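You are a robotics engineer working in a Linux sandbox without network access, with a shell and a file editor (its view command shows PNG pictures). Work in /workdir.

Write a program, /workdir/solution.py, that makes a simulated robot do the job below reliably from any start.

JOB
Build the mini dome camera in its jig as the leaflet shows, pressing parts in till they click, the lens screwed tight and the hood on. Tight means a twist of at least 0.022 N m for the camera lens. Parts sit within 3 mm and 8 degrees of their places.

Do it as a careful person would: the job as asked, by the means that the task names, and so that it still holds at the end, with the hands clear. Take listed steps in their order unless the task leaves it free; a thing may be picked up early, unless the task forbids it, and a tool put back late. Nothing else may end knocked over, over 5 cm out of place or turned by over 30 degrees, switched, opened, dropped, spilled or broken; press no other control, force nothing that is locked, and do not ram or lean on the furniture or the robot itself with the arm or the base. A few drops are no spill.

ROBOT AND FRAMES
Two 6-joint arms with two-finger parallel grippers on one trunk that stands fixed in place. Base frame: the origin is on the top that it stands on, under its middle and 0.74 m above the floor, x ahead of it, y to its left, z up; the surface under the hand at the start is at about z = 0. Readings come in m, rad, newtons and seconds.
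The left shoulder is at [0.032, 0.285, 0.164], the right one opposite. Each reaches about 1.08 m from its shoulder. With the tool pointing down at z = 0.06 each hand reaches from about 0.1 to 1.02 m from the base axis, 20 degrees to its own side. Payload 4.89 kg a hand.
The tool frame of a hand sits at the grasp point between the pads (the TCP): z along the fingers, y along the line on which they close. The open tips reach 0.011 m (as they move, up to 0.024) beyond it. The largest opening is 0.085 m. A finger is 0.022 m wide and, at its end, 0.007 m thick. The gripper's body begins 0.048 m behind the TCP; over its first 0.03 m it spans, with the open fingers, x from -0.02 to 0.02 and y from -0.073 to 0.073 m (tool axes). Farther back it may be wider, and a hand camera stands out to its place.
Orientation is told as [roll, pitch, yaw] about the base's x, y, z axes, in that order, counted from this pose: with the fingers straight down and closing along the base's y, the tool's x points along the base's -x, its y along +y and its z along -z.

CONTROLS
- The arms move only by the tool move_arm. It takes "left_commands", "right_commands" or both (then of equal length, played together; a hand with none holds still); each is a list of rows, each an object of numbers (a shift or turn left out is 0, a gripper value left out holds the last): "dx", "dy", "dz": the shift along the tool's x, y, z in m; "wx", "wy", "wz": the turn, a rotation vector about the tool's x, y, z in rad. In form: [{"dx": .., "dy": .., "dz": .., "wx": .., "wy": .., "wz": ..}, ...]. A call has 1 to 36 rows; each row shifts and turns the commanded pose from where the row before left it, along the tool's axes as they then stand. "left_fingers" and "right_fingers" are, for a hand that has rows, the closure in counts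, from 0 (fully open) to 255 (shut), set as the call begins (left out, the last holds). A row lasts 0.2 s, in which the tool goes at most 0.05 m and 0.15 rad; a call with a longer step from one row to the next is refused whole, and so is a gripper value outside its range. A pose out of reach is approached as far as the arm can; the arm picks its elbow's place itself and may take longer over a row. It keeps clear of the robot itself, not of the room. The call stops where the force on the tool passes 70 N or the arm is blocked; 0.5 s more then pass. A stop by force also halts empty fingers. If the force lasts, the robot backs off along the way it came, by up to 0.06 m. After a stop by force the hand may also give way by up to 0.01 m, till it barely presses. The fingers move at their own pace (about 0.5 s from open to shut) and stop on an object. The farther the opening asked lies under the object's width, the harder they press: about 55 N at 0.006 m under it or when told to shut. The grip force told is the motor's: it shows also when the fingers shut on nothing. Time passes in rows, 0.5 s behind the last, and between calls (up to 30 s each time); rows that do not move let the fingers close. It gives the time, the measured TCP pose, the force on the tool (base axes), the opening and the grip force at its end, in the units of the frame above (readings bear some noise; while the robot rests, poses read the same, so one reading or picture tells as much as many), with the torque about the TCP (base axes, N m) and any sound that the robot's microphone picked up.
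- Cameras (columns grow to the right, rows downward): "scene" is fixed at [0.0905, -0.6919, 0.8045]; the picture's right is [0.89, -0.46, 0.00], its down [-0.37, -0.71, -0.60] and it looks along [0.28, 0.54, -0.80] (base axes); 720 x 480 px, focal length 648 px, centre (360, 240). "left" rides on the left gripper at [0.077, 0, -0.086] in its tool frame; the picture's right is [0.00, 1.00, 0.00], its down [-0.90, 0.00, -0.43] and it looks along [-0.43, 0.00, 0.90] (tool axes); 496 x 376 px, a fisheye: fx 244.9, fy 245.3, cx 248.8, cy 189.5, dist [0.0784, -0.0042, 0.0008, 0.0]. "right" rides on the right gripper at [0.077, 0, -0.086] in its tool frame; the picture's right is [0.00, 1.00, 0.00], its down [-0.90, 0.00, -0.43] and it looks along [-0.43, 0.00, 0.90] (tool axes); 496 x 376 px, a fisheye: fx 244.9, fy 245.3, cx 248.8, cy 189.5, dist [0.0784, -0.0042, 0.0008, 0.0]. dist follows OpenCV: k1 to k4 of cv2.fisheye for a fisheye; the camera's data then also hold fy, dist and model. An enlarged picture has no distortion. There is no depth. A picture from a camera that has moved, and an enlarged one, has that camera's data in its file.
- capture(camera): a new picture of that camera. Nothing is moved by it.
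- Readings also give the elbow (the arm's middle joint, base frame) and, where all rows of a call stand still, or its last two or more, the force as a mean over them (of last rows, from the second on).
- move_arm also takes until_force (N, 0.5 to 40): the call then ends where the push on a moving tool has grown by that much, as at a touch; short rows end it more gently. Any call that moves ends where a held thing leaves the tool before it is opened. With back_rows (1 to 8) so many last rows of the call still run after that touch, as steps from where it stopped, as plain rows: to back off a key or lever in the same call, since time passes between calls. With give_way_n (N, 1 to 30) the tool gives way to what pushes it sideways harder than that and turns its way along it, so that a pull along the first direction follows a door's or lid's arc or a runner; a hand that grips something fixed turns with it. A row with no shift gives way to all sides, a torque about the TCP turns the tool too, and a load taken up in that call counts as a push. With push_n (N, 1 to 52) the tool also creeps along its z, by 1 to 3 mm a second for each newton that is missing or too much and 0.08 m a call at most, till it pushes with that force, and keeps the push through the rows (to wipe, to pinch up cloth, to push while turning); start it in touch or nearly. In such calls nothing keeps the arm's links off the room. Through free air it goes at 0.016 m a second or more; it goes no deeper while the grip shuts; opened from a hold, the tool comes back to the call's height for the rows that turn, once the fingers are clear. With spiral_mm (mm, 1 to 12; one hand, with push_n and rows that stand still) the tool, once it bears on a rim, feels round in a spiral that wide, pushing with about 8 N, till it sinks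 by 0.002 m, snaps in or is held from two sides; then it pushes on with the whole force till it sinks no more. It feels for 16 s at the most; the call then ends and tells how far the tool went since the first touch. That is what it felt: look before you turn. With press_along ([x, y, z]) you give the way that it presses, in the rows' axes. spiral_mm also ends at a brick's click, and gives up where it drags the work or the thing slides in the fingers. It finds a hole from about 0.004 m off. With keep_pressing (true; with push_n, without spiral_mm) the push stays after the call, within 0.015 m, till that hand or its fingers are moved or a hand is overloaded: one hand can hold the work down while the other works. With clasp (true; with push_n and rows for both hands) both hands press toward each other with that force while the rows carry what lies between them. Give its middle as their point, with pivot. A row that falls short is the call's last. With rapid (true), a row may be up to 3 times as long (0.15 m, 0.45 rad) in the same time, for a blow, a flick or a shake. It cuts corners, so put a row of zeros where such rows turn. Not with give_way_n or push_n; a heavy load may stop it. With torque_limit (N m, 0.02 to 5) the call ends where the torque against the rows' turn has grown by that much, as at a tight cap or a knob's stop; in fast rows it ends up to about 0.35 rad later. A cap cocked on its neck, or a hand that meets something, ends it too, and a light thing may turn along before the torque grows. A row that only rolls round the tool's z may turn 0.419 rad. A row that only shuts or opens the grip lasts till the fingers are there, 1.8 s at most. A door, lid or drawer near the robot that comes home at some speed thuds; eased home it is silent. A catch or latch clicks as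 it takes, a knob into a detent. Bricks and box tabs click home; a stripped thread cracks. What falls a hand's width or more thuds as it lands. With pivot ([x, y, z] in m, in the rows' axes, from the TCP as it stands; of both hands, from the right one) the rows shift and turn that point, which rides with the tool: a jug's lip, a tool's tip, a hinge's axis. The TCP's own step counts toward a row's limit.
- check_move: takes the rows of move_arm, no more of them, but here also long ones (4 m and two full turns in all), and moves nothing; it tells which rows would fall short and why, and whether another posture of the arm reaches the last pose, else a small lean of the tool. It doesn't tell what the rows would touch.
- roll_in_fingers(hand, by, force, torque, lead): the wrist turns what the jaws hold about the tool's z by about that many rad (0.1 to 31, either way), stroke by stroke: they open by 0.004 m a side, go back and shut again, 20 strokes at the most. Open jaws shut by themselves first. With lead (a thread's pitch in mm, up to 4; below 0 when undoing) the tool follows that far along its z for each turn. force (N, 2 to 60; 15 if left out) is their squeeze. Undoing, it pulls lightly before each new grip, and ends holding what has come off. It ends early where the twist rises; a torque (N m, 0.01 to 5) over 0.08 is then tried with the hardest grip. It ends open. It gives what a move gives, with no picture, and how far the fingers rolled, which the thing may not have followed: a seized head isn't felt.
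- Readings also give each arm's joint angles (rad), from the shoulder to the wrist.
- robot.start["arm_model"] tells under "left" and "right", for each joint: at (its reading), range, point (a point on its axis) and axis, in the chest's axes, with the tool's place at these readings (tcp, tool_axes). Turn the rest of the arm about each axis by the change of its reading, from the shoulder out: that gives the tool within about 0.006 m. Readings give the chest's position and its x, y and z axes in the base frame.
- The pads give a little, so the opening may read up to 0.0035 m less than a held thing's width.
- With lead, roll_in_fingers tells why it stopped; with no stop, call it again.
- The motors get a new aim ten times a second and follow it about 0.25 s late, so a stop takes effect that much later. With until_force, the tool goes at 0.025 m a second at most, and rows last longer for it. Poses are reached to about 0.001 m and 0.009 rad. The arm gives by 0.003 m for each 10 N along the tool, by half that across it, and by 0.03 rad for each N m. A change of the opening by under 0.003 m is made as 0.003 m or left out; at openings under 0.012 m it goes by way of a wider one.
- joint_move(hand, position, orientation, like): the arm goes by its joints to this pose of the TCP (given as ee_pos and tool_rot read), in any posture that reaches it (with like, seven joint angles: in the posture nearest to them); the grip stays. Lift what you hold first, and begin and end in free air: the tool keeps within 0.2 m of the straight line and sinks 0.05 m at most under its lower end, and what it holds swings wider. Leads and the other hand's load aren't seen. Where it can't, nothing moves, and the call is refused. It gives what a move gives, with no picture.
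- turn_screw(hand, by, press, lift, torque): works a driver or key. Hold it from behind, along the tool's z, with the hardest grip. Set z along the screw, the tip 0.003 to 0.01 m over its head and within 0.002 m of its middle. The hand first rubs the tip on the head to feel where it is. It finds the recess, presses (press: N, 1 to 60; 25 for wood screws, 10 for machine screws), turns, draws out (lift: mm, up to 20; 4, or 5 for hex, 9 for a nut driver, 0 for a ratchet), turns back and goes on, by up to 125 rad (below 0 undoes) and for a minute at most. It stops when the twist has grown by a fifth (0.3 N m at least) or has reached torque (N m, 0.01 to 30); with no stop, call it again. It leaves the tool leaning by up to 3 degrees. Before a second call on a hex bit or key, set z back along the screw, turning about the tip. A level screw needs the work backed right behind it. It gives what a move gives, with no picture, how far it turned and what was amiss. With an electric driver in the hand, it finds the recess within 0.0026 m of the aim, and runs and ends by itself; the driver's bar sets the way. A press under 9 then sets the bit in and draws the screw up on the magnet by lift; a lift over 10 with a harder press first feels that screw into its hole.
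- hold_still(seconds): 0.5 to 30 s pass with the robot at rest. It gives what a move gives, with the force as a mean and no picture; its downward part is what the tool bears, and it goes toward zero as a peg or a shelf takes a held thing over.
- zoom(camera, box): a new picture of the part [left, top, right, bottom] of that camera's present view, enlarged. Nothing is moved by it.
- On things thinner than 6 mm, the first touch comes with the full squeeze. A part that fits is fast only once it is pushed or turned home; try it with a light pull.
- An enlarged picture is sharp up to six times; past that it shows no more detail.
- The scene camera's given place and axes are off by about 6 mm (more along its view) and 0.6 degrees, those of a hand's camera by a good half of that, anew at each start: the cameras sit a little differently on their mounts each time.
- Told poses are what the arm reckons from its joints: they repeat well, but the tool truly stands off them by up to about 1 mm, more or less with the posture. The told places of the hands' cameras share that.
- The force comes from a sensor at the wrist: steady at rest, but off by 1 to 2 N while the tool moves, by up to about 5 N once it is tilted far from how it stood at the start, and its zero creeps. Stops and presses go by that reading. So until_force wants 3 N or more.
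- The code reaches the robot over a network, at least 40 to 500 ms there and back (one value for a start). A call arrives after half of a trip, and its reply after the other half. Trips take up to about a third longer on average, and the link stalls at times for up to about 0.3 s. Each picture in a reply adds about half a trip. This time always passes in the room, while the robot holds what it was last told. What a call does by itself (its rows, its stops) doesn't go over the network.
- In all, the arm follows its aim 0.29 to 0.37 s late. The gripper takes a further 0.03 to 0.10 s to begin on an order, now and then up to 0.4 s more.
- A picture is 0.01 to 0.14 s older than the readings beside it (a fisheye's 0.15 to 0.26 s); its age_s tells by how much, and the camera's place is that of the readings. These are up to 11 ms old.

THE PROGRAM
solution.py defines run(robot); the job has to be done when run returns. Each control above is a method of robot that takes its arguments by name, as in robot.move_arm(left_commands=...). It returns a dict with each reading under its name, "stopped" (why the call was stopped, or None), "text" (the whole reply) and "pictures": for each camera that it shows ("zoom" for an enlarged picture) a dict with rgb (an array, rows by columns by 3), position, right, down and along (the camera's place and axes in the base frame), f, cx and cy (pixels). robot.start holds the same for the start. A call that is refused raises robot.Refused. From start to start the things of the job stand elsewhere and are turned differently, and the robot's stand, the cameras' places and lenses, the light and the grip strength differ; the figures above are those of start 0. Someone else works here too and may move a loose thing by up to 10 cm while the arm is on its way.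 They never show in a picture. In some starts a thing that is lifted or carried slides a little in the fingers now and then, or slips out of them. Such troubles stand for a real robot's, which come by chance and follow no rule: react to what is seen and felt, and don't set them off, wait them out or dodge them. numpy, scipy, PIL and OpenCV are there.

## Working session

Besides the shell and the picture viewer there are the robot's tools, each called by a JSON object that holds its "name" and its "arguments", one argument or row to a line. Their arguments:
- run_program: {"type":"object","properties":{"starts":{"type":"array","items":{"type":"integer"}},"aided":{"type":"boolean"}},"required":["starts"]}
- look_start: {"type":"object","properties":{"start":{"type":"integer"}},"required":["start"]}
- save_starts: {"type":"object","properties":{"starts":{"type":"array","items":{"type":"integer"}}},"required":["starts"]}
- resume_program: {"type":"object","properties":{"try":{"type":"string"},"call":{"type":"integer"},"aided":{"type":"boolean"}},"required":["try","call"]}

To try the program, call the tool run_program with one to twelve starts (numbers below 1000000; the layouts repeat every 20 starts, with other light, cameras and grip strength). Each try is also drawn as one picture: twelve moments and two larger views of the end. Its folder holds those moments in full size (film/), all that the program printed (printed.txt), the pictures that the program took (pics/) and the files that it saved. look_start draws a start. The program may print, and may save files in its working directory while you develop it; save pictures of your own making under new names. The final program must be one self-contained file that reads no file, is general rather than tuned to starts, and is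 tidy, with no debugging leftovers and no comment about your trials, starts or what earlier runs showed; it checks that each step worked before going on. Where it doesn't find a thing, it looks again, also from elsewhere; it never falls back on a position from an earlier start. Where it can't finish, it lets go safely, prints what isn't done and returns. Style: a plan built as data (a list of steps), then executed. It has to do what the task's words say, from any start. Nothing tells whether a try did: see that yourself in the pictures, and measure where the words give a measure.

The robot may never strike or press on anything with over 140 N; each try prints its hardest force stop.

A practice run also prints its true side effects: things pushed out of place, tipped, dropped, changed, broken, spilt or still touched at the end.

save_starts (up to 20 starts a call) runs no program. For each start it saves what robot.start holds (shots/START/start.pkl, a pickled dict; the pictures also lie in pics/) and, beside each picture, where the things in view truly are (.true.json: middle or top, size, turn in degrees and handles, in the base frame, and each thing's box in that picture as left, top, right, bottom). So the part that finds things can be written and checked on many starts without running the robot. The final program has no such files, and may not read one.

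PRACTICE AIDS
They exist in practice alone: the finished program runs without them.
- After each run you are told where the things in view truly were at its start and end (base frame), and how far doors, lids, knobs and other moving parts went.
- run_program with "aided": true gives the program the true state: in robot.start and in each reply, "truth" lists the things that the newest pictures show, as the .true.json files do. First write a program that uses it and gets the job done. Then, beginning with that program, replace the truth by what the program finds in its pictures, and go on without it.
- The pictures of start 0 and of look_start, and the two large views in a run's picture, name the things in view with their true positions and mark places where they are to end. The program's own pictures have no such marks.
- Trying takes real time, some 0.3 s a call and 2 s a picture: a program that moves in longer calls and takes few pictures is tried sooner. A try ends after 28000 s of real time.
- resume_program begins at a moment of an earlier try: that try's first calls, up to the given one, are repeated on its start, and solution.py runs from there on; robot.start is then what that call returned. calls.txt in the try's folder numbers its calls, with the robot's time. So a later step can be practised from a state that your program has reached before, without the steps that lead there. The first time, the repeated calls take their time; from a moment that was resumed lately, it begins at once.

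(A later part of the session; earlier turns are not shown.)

```bash
cd /workdir/runs; grep -h -o "heard[^|]*" */log.txt | sort | uniq -c; ls 021*; sed -n 1,60p 021_start5/log.txt | cut -c1-210; echo ...; tail -40 021_start5/log.txt | cut -c1-210
```

```text
      7 heard: pop
      4 heard: pop 
     13 heard: snap
      2 heard: snap 
calls.txt
film
film.png
log.txt
ov
printed.txt
solution.py
start
   1 [] [] [] [-0.5, 0.0, 0.3] [0.03, -0.01, 0.01] 0.2 0.063 0.075 95.0
   1 [] [] [] [0.3, 0.6, -0.5] [-0.1, 0.04, 0.01] 0.1 0.063 0.075 -77.0
VARIANT (8, 0.01, 0, {'push_n': 8})
   1 [] [] [] [0.2, 0.1, 7.4] [0.01, -0.08, 0.01] 0.2 0.063 0.075 111.0
   1 [] [] [] [-1.9, -1.9, 8.2] [0.03, 0.01, 0.01] 0.3 0.063 0.075 -61.0
   1 [] [] [] [-1.9, -1.7, 8.6] [0.0, 0.04, 0.04] 0.2 0.063 0.075 127.0
   -1 [] [] [] [-1.3, -0.6, 4.9] [-0.02, 0.06, -0.02] 0.3 0.063 0.075 -60.0
   -1 [] [] [] [-1.5, -1.4, 7.4] [-0.05, 0.11, 0.0] 0.2 0.063 0.075 111.0
   -1 [] [] [] [-0.5, -2.2, 8.1] [0.06, 0.22, -0.02] 0.1 0.063 0.075 -77.0
VARIANT (10.5, 0.0145, 1.5, {})
   1 [] [] [] [-0.4, -0.6, 2.8] [0.02, 0.03, 0.0] 0.1 0.063 0.075 111.0
   1 [] [] [] [-0.5, -0.8, 3.0] [0.02, 0.01, 0.01] 0.0 0.063 0.075 -60.0
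   1 [] [] [] [0.2, -0.5, 3.0] [0.0, 0.1, 0.01] 0.1 0.063 0.075 128.0
   -1 [] [] [] [-0.6, -0.4, 5.4] [-0.06, 0.08, 0.0] 0.1 0.063 0.075 -60.0
   -1 [] [] [] [-2.5, 0.7, 6.0] [0.04, 0.1, 0.0] 0.3 0.063 0.075 112.0
   -1 [] [] [] [-0.6, -0.8, 5.5] [-0.08, 0.09, 0.0] 0.0 0.063 0.075 -77.0
VARIANT (10.5, 0.0145, 0, {})
   1 [] [] [] [-0.1, 0.3, 0.2] [-0.09, 0.02, 0.02] 0.2 0.063 0.075 112.0
   1 [] [] [] [0.5, 0.2, 1.0] [-0.03, 0.06, 0.02] 0.2 0.063 0.075 -60.0
   1 [] [] [] [-0.4, 0.8, -0.4] [-0.11, -0.02, -0.01] 0.1 0.063 0.075 128.0
   -1 [] [] [] [0.6, 0.0, -0.5] [0.01, 0.09, -0.01] 0.2 0.063 0.075 -60.0
   -1 [] [] [] [-0.4, 0.3, 0.1] [-0.05, -0.08, 0.01] 0.2 0.063 0.075 111.0
   -1 [] [] [] [0.1, 0.1, 0.6] [-0.01, 0.04, -0.04] 0.1 0.063 0.075 -77.0
VARIANT (10.5, 0.0145, 0, {'push_n': 8})
   1 [] [] [] [-1.5, -1.7, 8.4] [-0.04, 0.08, 0.01] 0.2 0.063 0.075 111.0
   1 [] [] [] [0.6, -3.5, 8.1] [-0.06, 0.05, 0.01] 0.4 0.063 0.075 -61.0
   1 [] [] [] [-0.1, 0.8, 10.5] [-0.09, 0.16, 0.01] 0.4 0.063 0.075 127.0
   -1 [] [] [] [-2.1, -1.6, 8.2] [0.0, 0.06, 0.0] 0.3 0.063 0.075 -61.0
   -1 [] [] [] [-1.5, -1.3, 8.3] [0.09, -0.06, -0.02] 0.3 0.063 0.075 111.0
   -1 [] [] [] [-1.5, -1.8, 9.1] [-0.07, 0.06, 0.0] 0.1 0.063 0.075 -77.0
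VARIANT (8, 0.01, 0, {'push_n': 8})
   1 [] [] [] [-1.8, -1.2, 7.8] [-0.15, 0.09, 0.01] 0.2 0.063 0.075 111.0
   1 [] [] [] [-0.4, 1.1, 7.4] [-0.05, 0.01, -0.02] 0.3 0.063 0.075 -61.0
   1 [] [] [] [0.6, 1.3, 7.5] [-0.05, 0.1, 0.02] 0.3 0.063 0.075 127.0
   -1 [] [] [] [-0.1, 0.9, 6.7] [0.03, 0.03, -0.03] 0.4 0.063 0.075 -61.0
   -1 [] [] [] [-0.7, -1.6, 8.0] [-0.01, 0.23, -0.02] 0.1 0.063 0.075 111.0
   -1 [] [] [] [-1.2, -0.8, 8.2] [-0.14, 0.07, -0.01] 0.3 0.063 0.075 -78.0
...
start
   1 [] [] [] [-0.5, 0.0, 0.3] [0.03, -0.01, 0.01] 0.2 0.063 0.075 95.0
   1 [] [] [] [0.3, 0.6, -0.5] [-0.1, 0.04, 0.01] 0.1 0.063 0.075 -77.0
VARIANT (8, 0.01, 0, {'push_n': 8})
   1 [] [] [] [0.2, 0.1, 7.4] [0.01, -0.08, 0.01] 0.2 0.063 0.075 111.0
   1 [] [] [] [-1.9, -1.9, 8.2] [0.03, 0.01, 0.01] 0.3 0.063 0.075 -61.0
   1 [] [] [] [-1.9, -1.7, 8.6] [0.0, 0.04, 0.04] 0.2 0.063 0.075 127.0
   -1 [] [] [] [-1.3, -0.6, 4.9] [-0.02, 0.06, -0.02] 0.3 0.063 0.075 -60.0
   -1 [] [] [] [-1.5, -1.4, 7.4] [-0.05, 0.11, 0.0] 0.2 0.063 0.075 111.0
   -1 [] [] [] [-0.5, -2.2, 8.1] [0.06, 0.22, -0.02] 0.1 0.063 0.075 -77.0
VARIANT (10.5, 0.0145, 1.5, {})
   1 [] [] [] [-0.4, -0.6, 2.8] [0.02, 0.03, 0.0] 0.1 0.063 0.075 111.0
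   1 [] [] [] [-0.5, -0.8, 3.0] [0.02, 0.01, 0.01] 0.0 0.063 0.075 -60.0
   1 [] [] [] [0.2, -0.5, 3.0] [0.0, 0.1, 0.01] 0.1 0.063 0.075 128.0
   -1 [] [] [] [-0.6, -0.4, 5.4] [-0.06, 0.08, 0.0] 0.1 0.063 0.075 -60.0
   -1 [] [] [] [-2.5, 0.7, 6.0] [0.04, 0.1, 0.0] 0.3 0.063 0.075 112.0
   -1 [] [] [] [-0.6, -0.8, 5.5] [-0.08, 0.09, 0.0] 0.0 0.063 0.075 -77.0
VARIANT (10.5, 0.0145, 0, {})
   1 [] [] [] [-0.1, 0.3, 0.2] [-0.09, 0.02, 0.02] 0.2 0.063 0.075 112.0
   1 [] [] [] [0.5, 0.2, 1.0] [-0.03, 0.06, 0.02] 0.2 0.063 0.075 -60.0
   1 [] [] [] [-0.4, 0.8, -0.4] [-0.11, -0.02, -0.01] 0.1 0.063 0.075 128.0
   -1 [] [] [] [0.6, 0.0, -0.5] [0.01, 0.09, -0.01] 0.2 0.063 0.075 -60.0
   -1 [] [] [] [-0.4, 0.3, 0.1] [-0.05, -0.08, 0.01] 0.2 0.063 0.075 111.0
   -1 [] [] [] [0.1, 0.1, 0.6] [-0.01, 0.04, -0.04] 0.1 0.063 0.075 -77.0
VARIANT (10.5, 0.0145, 0, {'push_n': 8})
   1 [] [] [] [-1.5, -1.7, 8.4] [-0.04, 0.08, 0.01] 0.2 0.063 0.075 111.0
   1 [] [] [] [0.6, -3.5, 8.1] [-0.06, 0.05, 0.01] 0.4 0.063 0.075 -61.0
   1 [] [] [] [-0.1, 0.8, 10.5] [-0.09, 0.16, 0.01] 0.4 0.063 0.075 127.0
   -1 [] [] [] [-2.1, -1.6, 8.2] [0.0, 0.06, 0.0] 0.3 0.063 0.075 -61.0
   -1 [] [] [] [-1.5, -1.3, 8.3] [0.09, -0.06, -0.02] 0.3 0.063 0.075 111.0
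   -1 [] [] [] [-1.5, -1.8, 9.1] [-0.07, 0.06, 0.0] 0.1 0.063 0.075 -77.0
VARIANT (8, 0.01, 0, {'push_n': 8})
   1 [] [] [] [-1.8, -1.2, 7.8] [-0.15, 0.09, 0.01] 0.2 0.063 0.075 111.0
   1 [] [] [] [-0.4, 1.1, 7.4] [-0.05, 0.01, -0.02] 0.3 0.063 0.075 -61.0
   1 [] [] [] [0.6, 1.3, 7.5] [-0.05, 0.1, 0.02] 0.3 0.063 0.075 127.0
   -1 [] [] [] [-0.1, 0.9, 6.7] [0.03, 0.03, -0.03] 0.4 0.063 0.075 -61.0
   -1 [] [] [] [-0.7, -1.6, 8.0] [-0.01, 0.23, -0.02] 0.1 0.063 0.075 111.0
   -1 [] [] [] [-1.2, -0.8, 8.2] [-0.14, 0.07, -0.01] 0.3 0.063 0.075 -78.0
```

```bash
cd /workdir/runs; sed -n '/^def run/,$p' 021_start5/solution.py; sed -n '/^def run/,$p' 022_start5/solution.py; cut -c1-190 022_start5/log.txt | head -70; grep -n -i "tight\|twist\|torque\|lens" 022_start5/printed.txt | head
```

```text
def run(robot):
    h=begin(robot,Hands); arm=next(a for a in h.arms if a.part); seat=h.bench.places[BASE]@LENS.seat
    global print
    loud=print; print=lambda *a:None
    arm.move(shifted(seat,4.3*MM*Z)@inverse(arm.hold),stride=0.002)
    arm.play([STILL]*3,0.025); arm.part=None
    t0=tool_down(arm.tool[:3,3],arm.reading('tool_rot')[2]); top=seat[2,3]+(15.6+2.5)*MM
    def at(z,yaw=0): return pose([*t0[:2,3],z],t0[:3,:3])@spin(yaw)
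    w=arm.reading('joint angles')[-1]
    def heard(r): return [l[7:] for l in r['text'].splitlines() if l.startswith('heard')]
    def wr(): return np.r_[arm.reading('contact_force'),arm.reading('ft_torque')]
    def stroke(depth,opening,pre,opts,sense,k):
        g=at(top+0.0244-depth*MM,-1.5*sense-w+(k%3-1)); arm.move(g); arm.settle(g); b=wr()
        s=heard(arm.play([STILL]*3,opening))
        if pre: s+=heard(arm.play([{'dz':pre*MM/3}]*3+[STILL]*2))
        r=arm.play([{'wz':0.1*sense,'dz':0.008*MM*sense}]*30+[STILL]*2,**opts); d=wr()-b
        lean=np.degrees(angle_between(arm.tool[:3,2],-Z))
        r2=arm.play([STILL]*3,0.025)
        loud('  ',sense,s,heard(r),heard(r2),d[:3].round(1).tolist(),d[3:].round(2).tolist(),round(lean,1),Spy.truth[NAME[SENSOR]]['foot_top_z'][0],Spy.truth[NAME[LENS]]['foot_top_z'][0],Spy.truth[NAME[LENS]]['yaw'])
    loud('start'); stroke(10.5,0.0145,0,{},1,0); stroke(10.5,0.0145,0,{},1,1)
    for v in((8,0.010,0,dict(push_n=8)),(10.5,0.0145,1.5,{}),(10.5,0.0145,0,{}),(10.5,0.0145,0,dict(push_n=8)),(8,0.010,0,dict(push_n=8))):
        loud('VARIANT',v)
        for k,sense in enumerate((1,1,1,-1,-1,-1)): stroke(*v,sense,k)
def run(robot):
    h=begin(robot,Hands); arm=next(a for a in h.arms if a.part); seat=h.bench.places[BASE]@LENS.seat; arm.part=None
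    t0=tool_down([0.296,-0.0696,0],arm.reading('tool_rot')[2]); top=seat[2,3]+(15.6+1.6)*MM
    def at(z,yaw=0): return pose([*t0[:2,3],z],t0[:3,:3])@spin(yaw)
    def pull():
        arm.set_opening(0.025); arm.move(at(top+0.0244-0.010),stride=0.004); arm.settle(at(top+0.0244-0.010)); arm.play([STILL]*3,0.0145); zs(arm)
        print('PULL')
        for k in range(4):
            arm.play([{'dz':-0.0005}]+[STILL]*3); zs(arm)
            if arm.reading('contact_force')[2]<-2.2: break
        arm.play([STILL]*3,0.025); zs(arm)
    def press(n):
        arm.move(at(top+0.030)); arm.set_opening(0.009)
        arm.move(at(top+0.020),stride=0.002,until_force=3); zs(arm)
        arm.play([STILL]*8,push_n=n); zs(arm)
        arm.move(at(top+0.030)); zs(arm)
    press(25); pull(); press(25); pull()
  #328 1017s move r 3 {} p[296.0, -69.9, 116.8] F[-0.4, -1.0, -0.3] Tz-0.02 w25.7 g0 
  #329 1018s move r 1 {'fingers': 228} p[295.9, -70.0, 116.8] F[-0.2, -0.8, -0.5] Tz-0.01 w9.6 g0 
  #330 1019s move r 6 {'until_force': 3} p[296.1, -69.9, 114.2] F[-0.3, -1.0, 0.4] Tz-0.02 w9.6 g0 || stopped in row 4 (right hand): touch
   Z {'base': (0, 16, 0), 'pan r': (26, 42, 0), 'eyeba': (32, 47, 0), 'image': (55, 64, 0), 'lamp ': (61, 64, 0), 'lens': (66, 74, 0)}
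  #331 1022s move r 8 {'push_n': 25} p[297.0, -68.9, 113.5] F[-9.2, -6.1, 37.4] Tz-0.05 w10.3 g13 || heard: pop
   Z {'base': (0, 15, 0), 'pan r': (26, 42, 0), 'eyeba': (32, 46, 0), 'image': (55, 63, 0), 'lamp ': (61, 64, 0), 'lens': (66, 74, 0)}
  #332 1023s move r 3 {} p[296.8, -69.3, 116.4] F[0.8, -0.1, 2.7] Tz-0.02 w3.1 g6 || heard: snap | stopped in row 2 (right hand): the held thing left the tool; the commanded pose is now the 
   Z {'base': (0, 16, 0), 'pan r': (26, 42, 0), 'eyeba': (32, 46, 0), 'image': (55, 66, 13), 'lamp ': (61, 66, 10), 'lens': (66, 76, 13)}
  #333 1024s move r 1 {'fingers': 180} p[296.3, -70.3, 115.3] F[0.1, -0.5, 0.1] Tz-0.01 w24.7 g0 
  #334 1026s move r 5 {} p[295.8, -69.1, 104.2] F[-0.2, -0.7, 0.0] Tz0.0 w24.7 g0 
  #335 1027s move r 3 {} p[296.3, -69.5, 104.2] F[-0.4, -1.0, 0.4] Tz0.0 w24.7 g0 
  #336 1029s move r 3 {'fingers': 211} p[296.3, -69.5, 104.2] F[-0.4, -1.0, 0.5] Tz-0.01 w16.8 g16 
   Z {'base': (0, 16, 0), 'pan r': (26, 42, 0), 'eyeba': (32, 46, 0), 'image': (56, 65, 0), 'lamp ': (62, 65, 0), 'lens': (67, 75, 0)}
PULL
  #337 1031s move r 4 {} p[296.3, -69.5, 104.2] F[-0.6, -0.9, 0.2] Tz0.0 w16.8 g17 
   Z {'base': (0, 16, 0), 'pan r': (26, 42, 0), 'eyeba': (32, 46, 0), 'image': (56, 65, 0), 'lamp ': (62, 65, 0), 'lens': (67, 75, 0)}
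  #338 1032s move r 4 {} p[296.2, -69.7, 105.2] F[-0.4, -0.9, 0.2] Tz-0.01 w16.8 g17 
   Z {'base': (0, 16, 0), 'pan r': (26, 42, 0), 'eyeba': (32, 46, 0), 'image': (57, 66, 0), 'lamp ': (63, 66, 0), 'lens': (68, 76, 0)}
  #339 1034s move r 4 {} p[296.2, -69.7, 105.1] F[-0.5, -1.1, 0.4] Tz-0.02 w16.8 g17 
   Z {'base': (0, 16, 0), 'pan r': (26, 42, 0), 'eyeba': (32, 46, 0), 'image': (57, 66, 0), 'lamp ': (63, 66, 0), 'lens': (68, 76, 0)}
  #340 1035s move r 4 {} p[296.3, -69.5, 106.0] F[-0.3, -1.2, -0.1] Tz0.0 w16.8 g17 
   Z {'base': (0, 16, 0), 'pan r': (26, 42, 0), 'eyeba': (32, 46, 0), 'image': (58, 67, 0), 'lamp ': (64, 67, 0), 'lens': (69, 77, 0)}
  #341 1037s move r 3 {'fingers': 180} p[296.2, -69.5, 105.9] F[-0.1, -0.5, 0.3] Tz0.0 w24.7 g0 
   Z {'base': (0, 16, 0), 'pan r': (26, 42, 0), 'eyeba': (32, 46, 0), 'image': (56, 65, 0), 'lamp ': (62, 65, 0), 'lens': (67, 75, 0)}
  #342 1038s move r 3 {} p[296.3, -69.7, 120.0] F[-0.6, -0.7, -0.1] Tz-0.02 w24.7 g0 
  #343 1039s move r 1 {'fingers': 228} p[296.3, -69.7, 120.0] F[-0.5, -0.5, -0.1] Tz-0.03 w10.1 g0 
  #344 1041s move r 8 {'until_force': 3} p[296.3, -69.5, 115.5] F[-0.8, -0.7, 0.9] Tz0.0 w10.1 g0 || stopped in row 5 (right hand): touch
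   Z {'base': (0, 16, 0), 'pan r': (26, 42, 0), 'eyeba': (32, 46, 0), 'image': (56, 65, 0), 'lamp ': (62, 65, 0), 'lens': (67, 75, 0)}
  #345 1043s move r 8 {'push_n': 25} p[296.5, -69.6, 113.8] F[-4.0, -3.6, 24.5] Tz-0.02 w4.1 g7 
   Z {'base': (0, 15, 0), 'pan r': (26, 41, 0), 'eyeba': (32, 46, 0), 'image': (55, 63, 0), 'lamp ': (61, 64, 0), 'lens': (66, 74, 0)}
  #346 1044s move r 3 {} p[296.0, -69.6, 114.2] F[-0.5, -0.7, 1.0] Tz-0.01 w7.9 g0 || stopped in row 2 (right hand): the held thing left the tool; the commanded pose is now the measured one
   Z {'base': (0, 16, 0), 'pan r': (26, 42, 0), 'eyeba': (32, 46, 0), 'image': (55, 63, 0), 'lamp ': (61, 64, 0), 'lens': (66, 74, 0)}
  #347 1046s move r 1 {'fingers': 180} p[296.0, -69.6, 114.2] F[-0.2, -0.7, -0.1] Tz0.0 w25.2 g0 
  #348 1047s move r 5 {} p[296.1, -69.7, 104.4] F[-0.2, -0.9, 0.2] Tz0.01 w25.2 g0 
  #349 1049s move r 3 {'fingers': 211} p[296.0, -69.7, 104.4] F[-0.3, -1.0, 0.6] Tz0.01 w16.8 g17 
   Z {'base': (0, 16, 0), 'pan r': (26, 42, 0), 'eyeba': (32, 46, 0), 'image': (55, 63, 0), 'lamp ': (61, 64, 0), 'lens': (66, 74, 0)}
PULL
  #350 1051s move r 4 {} p[296.0, -69.7, 104.4] F[0.1, -0.9, 0.7] Tz0.02 w16.8 g17 
   Z {'base': (0, 16, 0), 'pan r': (26, 42, 0), 'eyeba': (32, 46, 0), 'image': (55, 63, 0), 'lamp ': (61, 64, 0), 'lens': (66, 74, 0)}
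  #351 1052s move r 4 {} p[295.9, -69.8, 105.8] F[-0.4, -1.0, 1.2] Tz0.01 w16.8 g17 
   Z {'base': (0, 16, 0), 'pan r': (26, 42, 0), 'eyeba': (32, 46, 0), 'image': (56, 65, 0), 'lamp ': (62, 65, 0), 'lens': (67, 75, 0)}
  #352 1054s move r 4 {} p[295.9, -69.8, 105.8] F[-0.3, -1.2, 1.2] Tz0.01 w16.8 g17 
   Z {'base': (0, 16, 0), 'pan r': (26, 42, 0), 'eyeba': (32, 46, 0), 'image': (56, 65, 0), 'lamp ': (62, 65, 0), 'lens': (67, 75, 0)}
  #353 1055s move r 4 {} p[295.9, -69.8, 105.8] F[-0.2, -0.9, 0.7] Tz0.01 w16.8 g18 
   Z {'base': (0, 16, 0), 'pan r': (26, 42, 0), 'eyeba': (32, 46, 0), 'image': (56, 65, 0), 'lamp ': (62, 65, 0), 'lens': (67, 75, 0)}
  #354 1057s move r 3 {'fingers': 180} p[295.9, -69.8, 105.8] F[-0.8, -0.9, 0.0] Tz0.01 w24.7 g0 
   Z {'base': (0, 16, 0), 'pan r': (26, 42, 0), 'eyeba': (32, 46, 0), 'image': (56, 65, 0), 'lamp ': (62, 65, 0), 'lens': (67, 75, 0)}
```

```bash
cd /workdir/runs; grep -n "CHECKPOINT held_microphone" 011_start5/log.txt; awk '/CHECKPOINT held_microphone/{f=1} f{print; n++} n>16{exit}' 011_start5/log.txt | cut -c1-230;  awk '/CHECKPOINT held_pan/{f=1} f{print; n++} n>12{exit}' 011_start5/log.txt | cut -c1-230; awk '/CHECKPOINT held_hood/{f=1} f{print; n++} n>12{exit}' 014_start5/log.txt | cut -c1-400; grep -h "^hold\|taker" 011_start5/log.txt 014_start5/log.txt
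```

```text
263:CHECKPOINT held_microphone 127
CHECKPOINT held_microphone 127
   held off [0.7 0.8 9.5] [ 0.2 -0.2  0.2]
  #128 328s move r 8 {'until_force': 5} p[318.7, -48.8, 57.9] F[-0.2, -0.8, 2.1] w7.7 g44 || clock: 327.6
left_ee_pos: [0.6009, 0.3495, 0.4994]
left_tool_rot: [0.0, 0.002, -0.005]
left_contact_force: [0.3, -0.4, -0.2]
left_mean force: [0.13, -0.15, -0.29]
left_ft_torque: [0.05, 0.04, -0.01]
left_grip_width: 0.0163
left_gripper_force: 0.1
left_joint angles: [-0.119, 0.168, 0.0, 0.986, 1.152, 1.571, -0.124]
left_elbow: [0.131, 0.4211, 0.5831]
right_ee_pos: [0.3187, -0.0488, 0.0579]
right_tool_rot: [0.004, -0.094, 1.564]
right_contact_force: [-0.2, -0.8, 2.1]
right_mean force: [-0.51, -0.79, 5.33]
right_ft_torque: [0.12, 0.01, 0.02]
CHECKPOINT held_pan 221
   held off [-1.4 -0.1 10. ] [0.3 0.4 0.4]
  #222 539s move r 8 {'until_force': 5} p[295.7, -69.9, 67.3] F[0.1, -0.8, 1.0] w46.1 g34 || clock: 539.4
left_ee_pos: [0.5996, 0.3507, 0.4994]
left_tool_rot: [-0.003, -0.002, 0.002]
left_contact_force: [-0.1, 0.0, 0.0]
left_mean force: [-0.17, -0.14, 0.0]
left_ft_torque: [-0.01, -0.03, -0.02]
left_grip_width: 0.0259
left_gripper_force: 0.0
left_joint angles: [-0.122, 0.161, 0.0, 0.997, 1.157, 1.566, -0.122]
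left_elbow: [0.1281, 0.4209, 0.5839]
right_ee_pos: [0.2957, -0.0699, 0.0673]
CHECKPOINT held_hood 445
   held off [-0.1 -0.6 53. ] [-0.2 -0.1 -0. ]
  #446 1067s move r 30 {'until_force': 5} p[294.8, -70.3, 89.2] F[-0.9, -0.5, -0.9] Tz-0.01 w59.5 g34 || stopped in row 27 (right hand): touch
   held off [-0.9 -0.   7.3] [-0.2 -0.1 -0. ]
  #447 1073s move r 5 {'push_n': 15, 'spiral_mm': 3} p[295.5, -68.5, 83.1] F[-0.7, -1.8, 2.5] Tz-0.02 w59.3 g35 || the right tool went since the first touch: [0.0006, 0.0017, -0.0056] | stopped in row 5 (right hand): it sank and bears again, or is held from two sides; the commanded pose is now the measured one
   held off [0.4 1.4 1.2] [0.  0.1 0.6]
  #448 1076s move r 10 {'push_n': 35} p[296.7, -68.3, 77.1] F[-4.9, -8.7, 33.2] Tz-0.03 w59.3 g34 || heard: snap
   held off [ 1.7  0.3 -4.8] [-0.6 -0.   0.6]
  #449 1078s move r 2 {'fingers': 54} p[296.5, -68.6, 77.2] F[-0.4, -0.6, 0.3] Tz0.01 w67.2 g0 
  #450 1080s move r 9 {} p[295.5, -68.1, 114.4] F[0.1, -0.4, -0.6] Tz-0.02 w67.7 g0 
  #451 1083s move r 6 {'fingers': 0} p[275.6, -49.8, 171.7] F[0.4, -0.4, -0.6] Tz0.0 w85.2 g0 
  #452 look right
  #453 1086s move r 12 {'fingers': 0} p[314.3, -90.0, 170.2] F[-1.0, -0.8, 0.3] Tz-0.05 w85.2 g0 
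hold sealing ring [-0.5 -0.1  0.1  0.5  1.3 -0. ] 0.66
hold circuit board [-0.6  0.  -0.1  0.   0.7 -0.4] 0.79
hold microphone [ 0.5 -0.   0.3 -0.   0.8 -0.2] 0.59
taker sees [-0.4  0.3  0.1] 0.65
hold microphone [ 0.2  0.3  0.1  0.3  5.6 -0. ] 0.53
hold speaker [ 0.3 -0.   0.4  0.1  3.   0. ] 0.42
hold power module [-0.2  0.1  0.4  0.2  3.5 -0.3] 0.71
taker sees [-0.5  0.3  0. ] 0.69
hold power module [-0.2  0.3  0.   0.2  2.8  0.3] 0.57
hold pan ring [ 0.2  0.2  0.3 -0.1  0.4 -0. ] 0.68
hold eyeball [ 0.4 -0.4  0.2 -0.2  0.3  0.1] 0.69
hold image sensor [ 0.3 -0.   0.2  0.  -1.2 -0.2] 0.59
hold lamp ring [ 0.  -1.1  0.1 -1.6  0.8  0.3] 0.67
hold liner [ 0.1 -0.2 -0.1 -0.4  0.6 -0. ] 0.77
hold hood [ 0.3 -0.2  0.3  0.  -0.3  0. ] 0.73
```

```bash
cd /workdir/runs; grep -l torque_limit */log.txt; grep -h "torque_limit" 01[5-9]*/log.txt 020*/log.txt | cut -c1-260 | tail -22
```

```text
012_start5/log.txt
015_start5/log.txt
  #333 810s move r 27 {'push_n': 8, 'torque_limit': 0.03} p[295.6, -69.5, 105.4] F[4.1, 1.2, 8.6] Tz0.02 w16.8 g28 
  #334 817s move r 27 {'push_n': 8, 'torque_limit': 0.03} p[294.5, -70.7, 105.1] F[-1.2, -2.5, 8.1] Tz0.0 w16.8 g27 
  #338 826s move r 27 {'push_n': 8, 'torque_limit': 0.03} p[294.5, -69.9, 102.5] F[-0.3, -0.9, 0.9] Tz-0.02 w16.8 g28 || stopped in row 5 (right hand): the torque grew by the amount asked; the commanded pose is now the measured one
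  #339 827s move r 27 {'push_n': 8, 'torque_limit': 0.03} p[294.6, -69.7, 102.5] F[-0.7, -0.5, 1.2] Tz0.02 w16.8 g29 || stopped in row 4 (right hand): the torque grew by the amount asked; the commanded pose is now the measured one
  #343 834s move r 27 {'push_n': 8, 'torque_limit': 0.03} p[294.7, -69.8, 102.4] F[-0.4, -1.3, 0.9] Tz0.02 w16.8 g27 || stopped in row 6 (right hand): the torque grew by the amount asked; the commanded pose is now the measured one
  #344 840s move r 27 {'push_n': 8, 'torque_limit': 0.03} p[295.1, -69.7, 102.0] F[-0.3, 0.0, 7.8] Tz-0.01 w16.8 g27 
```

```bash
cd /workdir/runs; grep -h "seen off\|held off" 011_start5/log.txt 014_start5/log.txt | tr '\n' ';' | cut -c1-4000; echo; grep -h "^  #" 011_start5/log.txt | grep "'fingers'" | awk '{for(i=1;i<=NF;i++) if($i ~ /^g[0-9]+$/ && substr($i,2)+0>8) print $1,$6,$7,$(i-1),$i}' | tr '\n' ';'; grep -h "^  #" 011_start5/log.txt | sed -n '36,62p' | cut -c1-110
```

```text
   held off [-0.2 -0.1  8.8] [-0.5 -0.  -0.5];   seen off sealing ring [-0.6  0.1 -1.3] [-0.3  1.6  2.1] 0.55;   held off [ 0.3 -0.3 21.5] [-0.  -0.1 -0.1];   held off [-0.4 -0.7  0.3] [-0.  -0.1  0.1];   held off [ 0.2  0.1 -1.2] [ 0.  -0.3 -0. ];   held off [ 1.3  0.6 -5.1] [ 0.  -0.7 -0. ];   seen off circuit board [-0.3  0.5  0.6] [-0.3  0.2  2. ] 0.71;   held off [0.7 0.8 9.5] [ 0.2 -0.2  0.2];   held off [-0.  -0.1  1.6] [-0.1  0.1 -0.4];   held off [ 0.9 -0.6 -0.8] [-0.1 -0.  -0.3];   held off [ 1.1 -0.8 -4.8] [-0.2 -0.3 -0.3];   seen off microphone [-0.1 -0.3  0.9] [-1.4  1.  -0.4] 0.72;   held off [ 0.  -0.   8.4] [ 0.1 -0.2 -0.3];   held off [-0.  -0.1  1.6] [0.  0.2 0.1];   held off [ 1.1  0.4 -3.6] [ 0.  -0.1 -0. ];   held off [ 1.5  0.2 -4.1] [-0.1 -0.1 -0.1];   seen off speaker [ 1.1  1.3 -0. ] [ 4.3 -0.9 -0.8] 0.59;   held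 off [-0.3  0.3 10.2] [ 0.3 -0.1 -0. ];   held off [-0.   0.3  1. ] [-0.1  0.2 -0. ];   held off [ 0.6  0.4 -0.9] [-0.   0.3 -0. ];   held off [ 1.   0.4 -1.6] [-0.1 -0.3 -0. ];   seen off power module [ 0.9  0.  -0.9] [-0.6  0.2  0.6] 0.82;   held off [-1.4 -0.1 10. ] [0.3 0.4 0.4];   held off [0.6 0.1 1.1] [-0.  -0.  -0.1];   held off [1.1 0.5 0.7] [ 0.1 -0.1 -0.1];   held off [ 1.8  0.6 -4.8] [ 0.3 -0.3 -0. ];   seen off pan ring [ 0.9  0.2 -0.1] [-0.1 -0.1 -0.2] 0.68;   held off [ 0.3 -0.2 13.3] [-0.  -0.1  0.1];   held off [-0.5 -0.6  1.1] [-0.  -0.1  0.1];   held off [-1.  -0.3  0. ] [ 0.1 -0.   0.1];   held off [ -1.   -1.7 -12.4] [-0.  -0.   0.1];   seen off eyeball [-0.3 -0.2  0.3] [ 0.4 -0.2 -0.3] 0.68;   held off [ 0.1 -0.2 12.3] [-0.2  0.2  0.2];   held off [0.1 0.3 2.1] [ 0.1 -0.1  0.2];   held off [0.6 0.6 0.8] [ 0.1 -0.2  0.2];   held off [ 1.6  0.8 -3.2] [ 0.1 -0.8  0.2];   seen off image sensor [0.6 0.6 1.3] [ 0.5 -0.2  0.1] 0.77;   held off [-0.2  0.2 14.8] [ 0.  -0.1  0.1];   held off [0.4 0.4 0.7] [-0.1 -0.1  0.1];   held off [0.7 0.3 0.2] [-0.7 -0.1 -0. ];   held off [0.9 0.2 0.1] [-0.6 -0.3 -0. ];   seen off lamp ring [0.6 0.5 0.2] [-0.1  0.2  0.3] 0.79;   held off [ 1.1 -0.5  2.8] [-1.000e-01 -8.000e-01  1.521e+02];   held off [ 1.2 -0.6  2.4] [ -0.2  -1.3 120.4];   held off [ 1.3 -0.4  2.3] [-1.000e-01 -1.200e+00  1.429e+02];   held off [0.5 0.9 1.4] [   0.4   -0.6 -106.2];   seen off lens [0.3 0.4 0.7] [-0.4  4.4 -0.5] 0.61;   held off [-0.5 -0.3 30. ] [0.1 0.4 0.1];   held off [ 0.1 -0.1  0.2] [ 0.2 -0.2 -0. ];   held off [ 0.3 -0.1 -0.1] [ 0.1 -0.2  0.1];   held off [  2.3  -0.4 -13.6] [-0.3 -0.6  0.1];   seen off liner [ 0.3 -0.2  0.1] [ 0.   0.5 -3.4] 0.71;   held off [-0.1 -0.6 53. ] [-0.2 -0.1 -0. ];   held off [-0.9 -0.   7.3] [-0.2 -0.1 -0.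 ];   held off [0.4 1.4 1.2] [0.  0.1 0.6];   held off [ 1.7  0.3 -4.8] [-0.6 -0.   0.6];   seen off hood [0.5 0.8 0.3] [ 0.2  0.1 -1.6] 0.79;

  #36 look left
  #37 89s move l 19 {'left_fingers': 0} p[440.9, 235.3, 128.5] F[-0.6, -1.0, 0.2] w85.2 g0 
  #38 look left
  #39 107s move l 16 {'left_fingers': 213} p[423.8, 168.1, 125.0] F[0.1, 0.2, 0.1] w14.4 g0 
  #40 112s move l 17 {'until_force': 8} p[424.0, 168.1, 52.1] F[0.0, 0.0, 0.6] w14.4 g0 
  #41 113s move l 3 {} p[424.1, 167.9, 51.6] F[0.3, -0.2, 0.4] w14.4 g0 
  #42 115s move l 6 {'until_force': 6} p[424.1, 167.6, 39.7] F[0.1, -0.2, 0.6] w14.4 g0 
  #43 116s move l 3 {'left_fingers': 255} p[424.1, 167.6, 39.6] F[0.2, -0.3, 0.4] w4.3 g40 
  #44 119s move l 7 {} p[423.9, 167.6, 79.4] F[0.2, 0.0, -0.2] w4.3 g40 
  #45 123s move l 17 {} p[248.9, -82.3, 59.8] F[0.3, -0.3, 0.5] w4.3 g40 
  #46 look left
  #47 124s move l 3 {} p[249.1, -81.6, 58.7] F[-0.2, -0.1, 0.6] w4.3 g40 
  #48 126s move l 3 {} p[248.4, -81.4, 58.0] F[-0.3, 0.1, 0.3] w4.3 g40 
  #49 127s move l 3 {} p[248.4, -81.4, 58.0] F[-0.3, 0.0, 0.3] w4.3 g40 
  #50 128s move l 3 {} p[249.3, -82.0, 59.1] F[0.0, 0.2, 0.4] w4.3 g41 
  #51 130s move l 7 {'until_force': 4} p[248.6, -81.3, 50.8] F[0.1, -0.2, 0.3] w4.3 g40 
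  #52 132s move l 2 {'left_fingers': 213} p[248.6, -81.3, 50.8] F[0.1, -0.2, 0.4] w13.9 g0 
  #53 134s move l 9 {} p[247.2, -80.5, 100.7] F[0.2, -0.2, -0.4] w13.9 g0 
  #54 137s move l 11 {'left_fingers': 0} p[275.3, -89.8, 130.4] F[0.3, 1.0, -0.2] w85.2 g0 
  #55 look left
  #56 140s move l 9 {'left_fingers': 255} p[294.9, -15.1, 55.2] F[0.1, 0.0, 0.3] w0.0 g35 
  #57 141s move l 3 {} p[295.1, -16.5, 55.0] F[0.1, 0.2, 0.3] w0.0 g36 
  #58 143s move l 3 {} p[294.8, -15.2, 54.1] F[0.1, 0.3, 0.4] w0.0 g36 
  #59 144s move l 3 {} p[295.1, -16.3, 55.0] F[-0.2, 0.0, 0.5] w0.0 g35 
  #60 146s move l 3 {} p[294.7, -15.6, 55.0] F[0.2, 0.3, 0.5] w0.0 g35 
  #61 148s move l 9 {'until_force': 5} p[294.5, -15.5, 44.2] F[-0.3, 0.6, 3.3] w0.0 g36 
  #62 151s move l 10 {'push_n': 40} p[295.2, -16.0, 43.2] F[-6.5, 9.3, 39.0] w0.0 g35 || clock: 150.8
```

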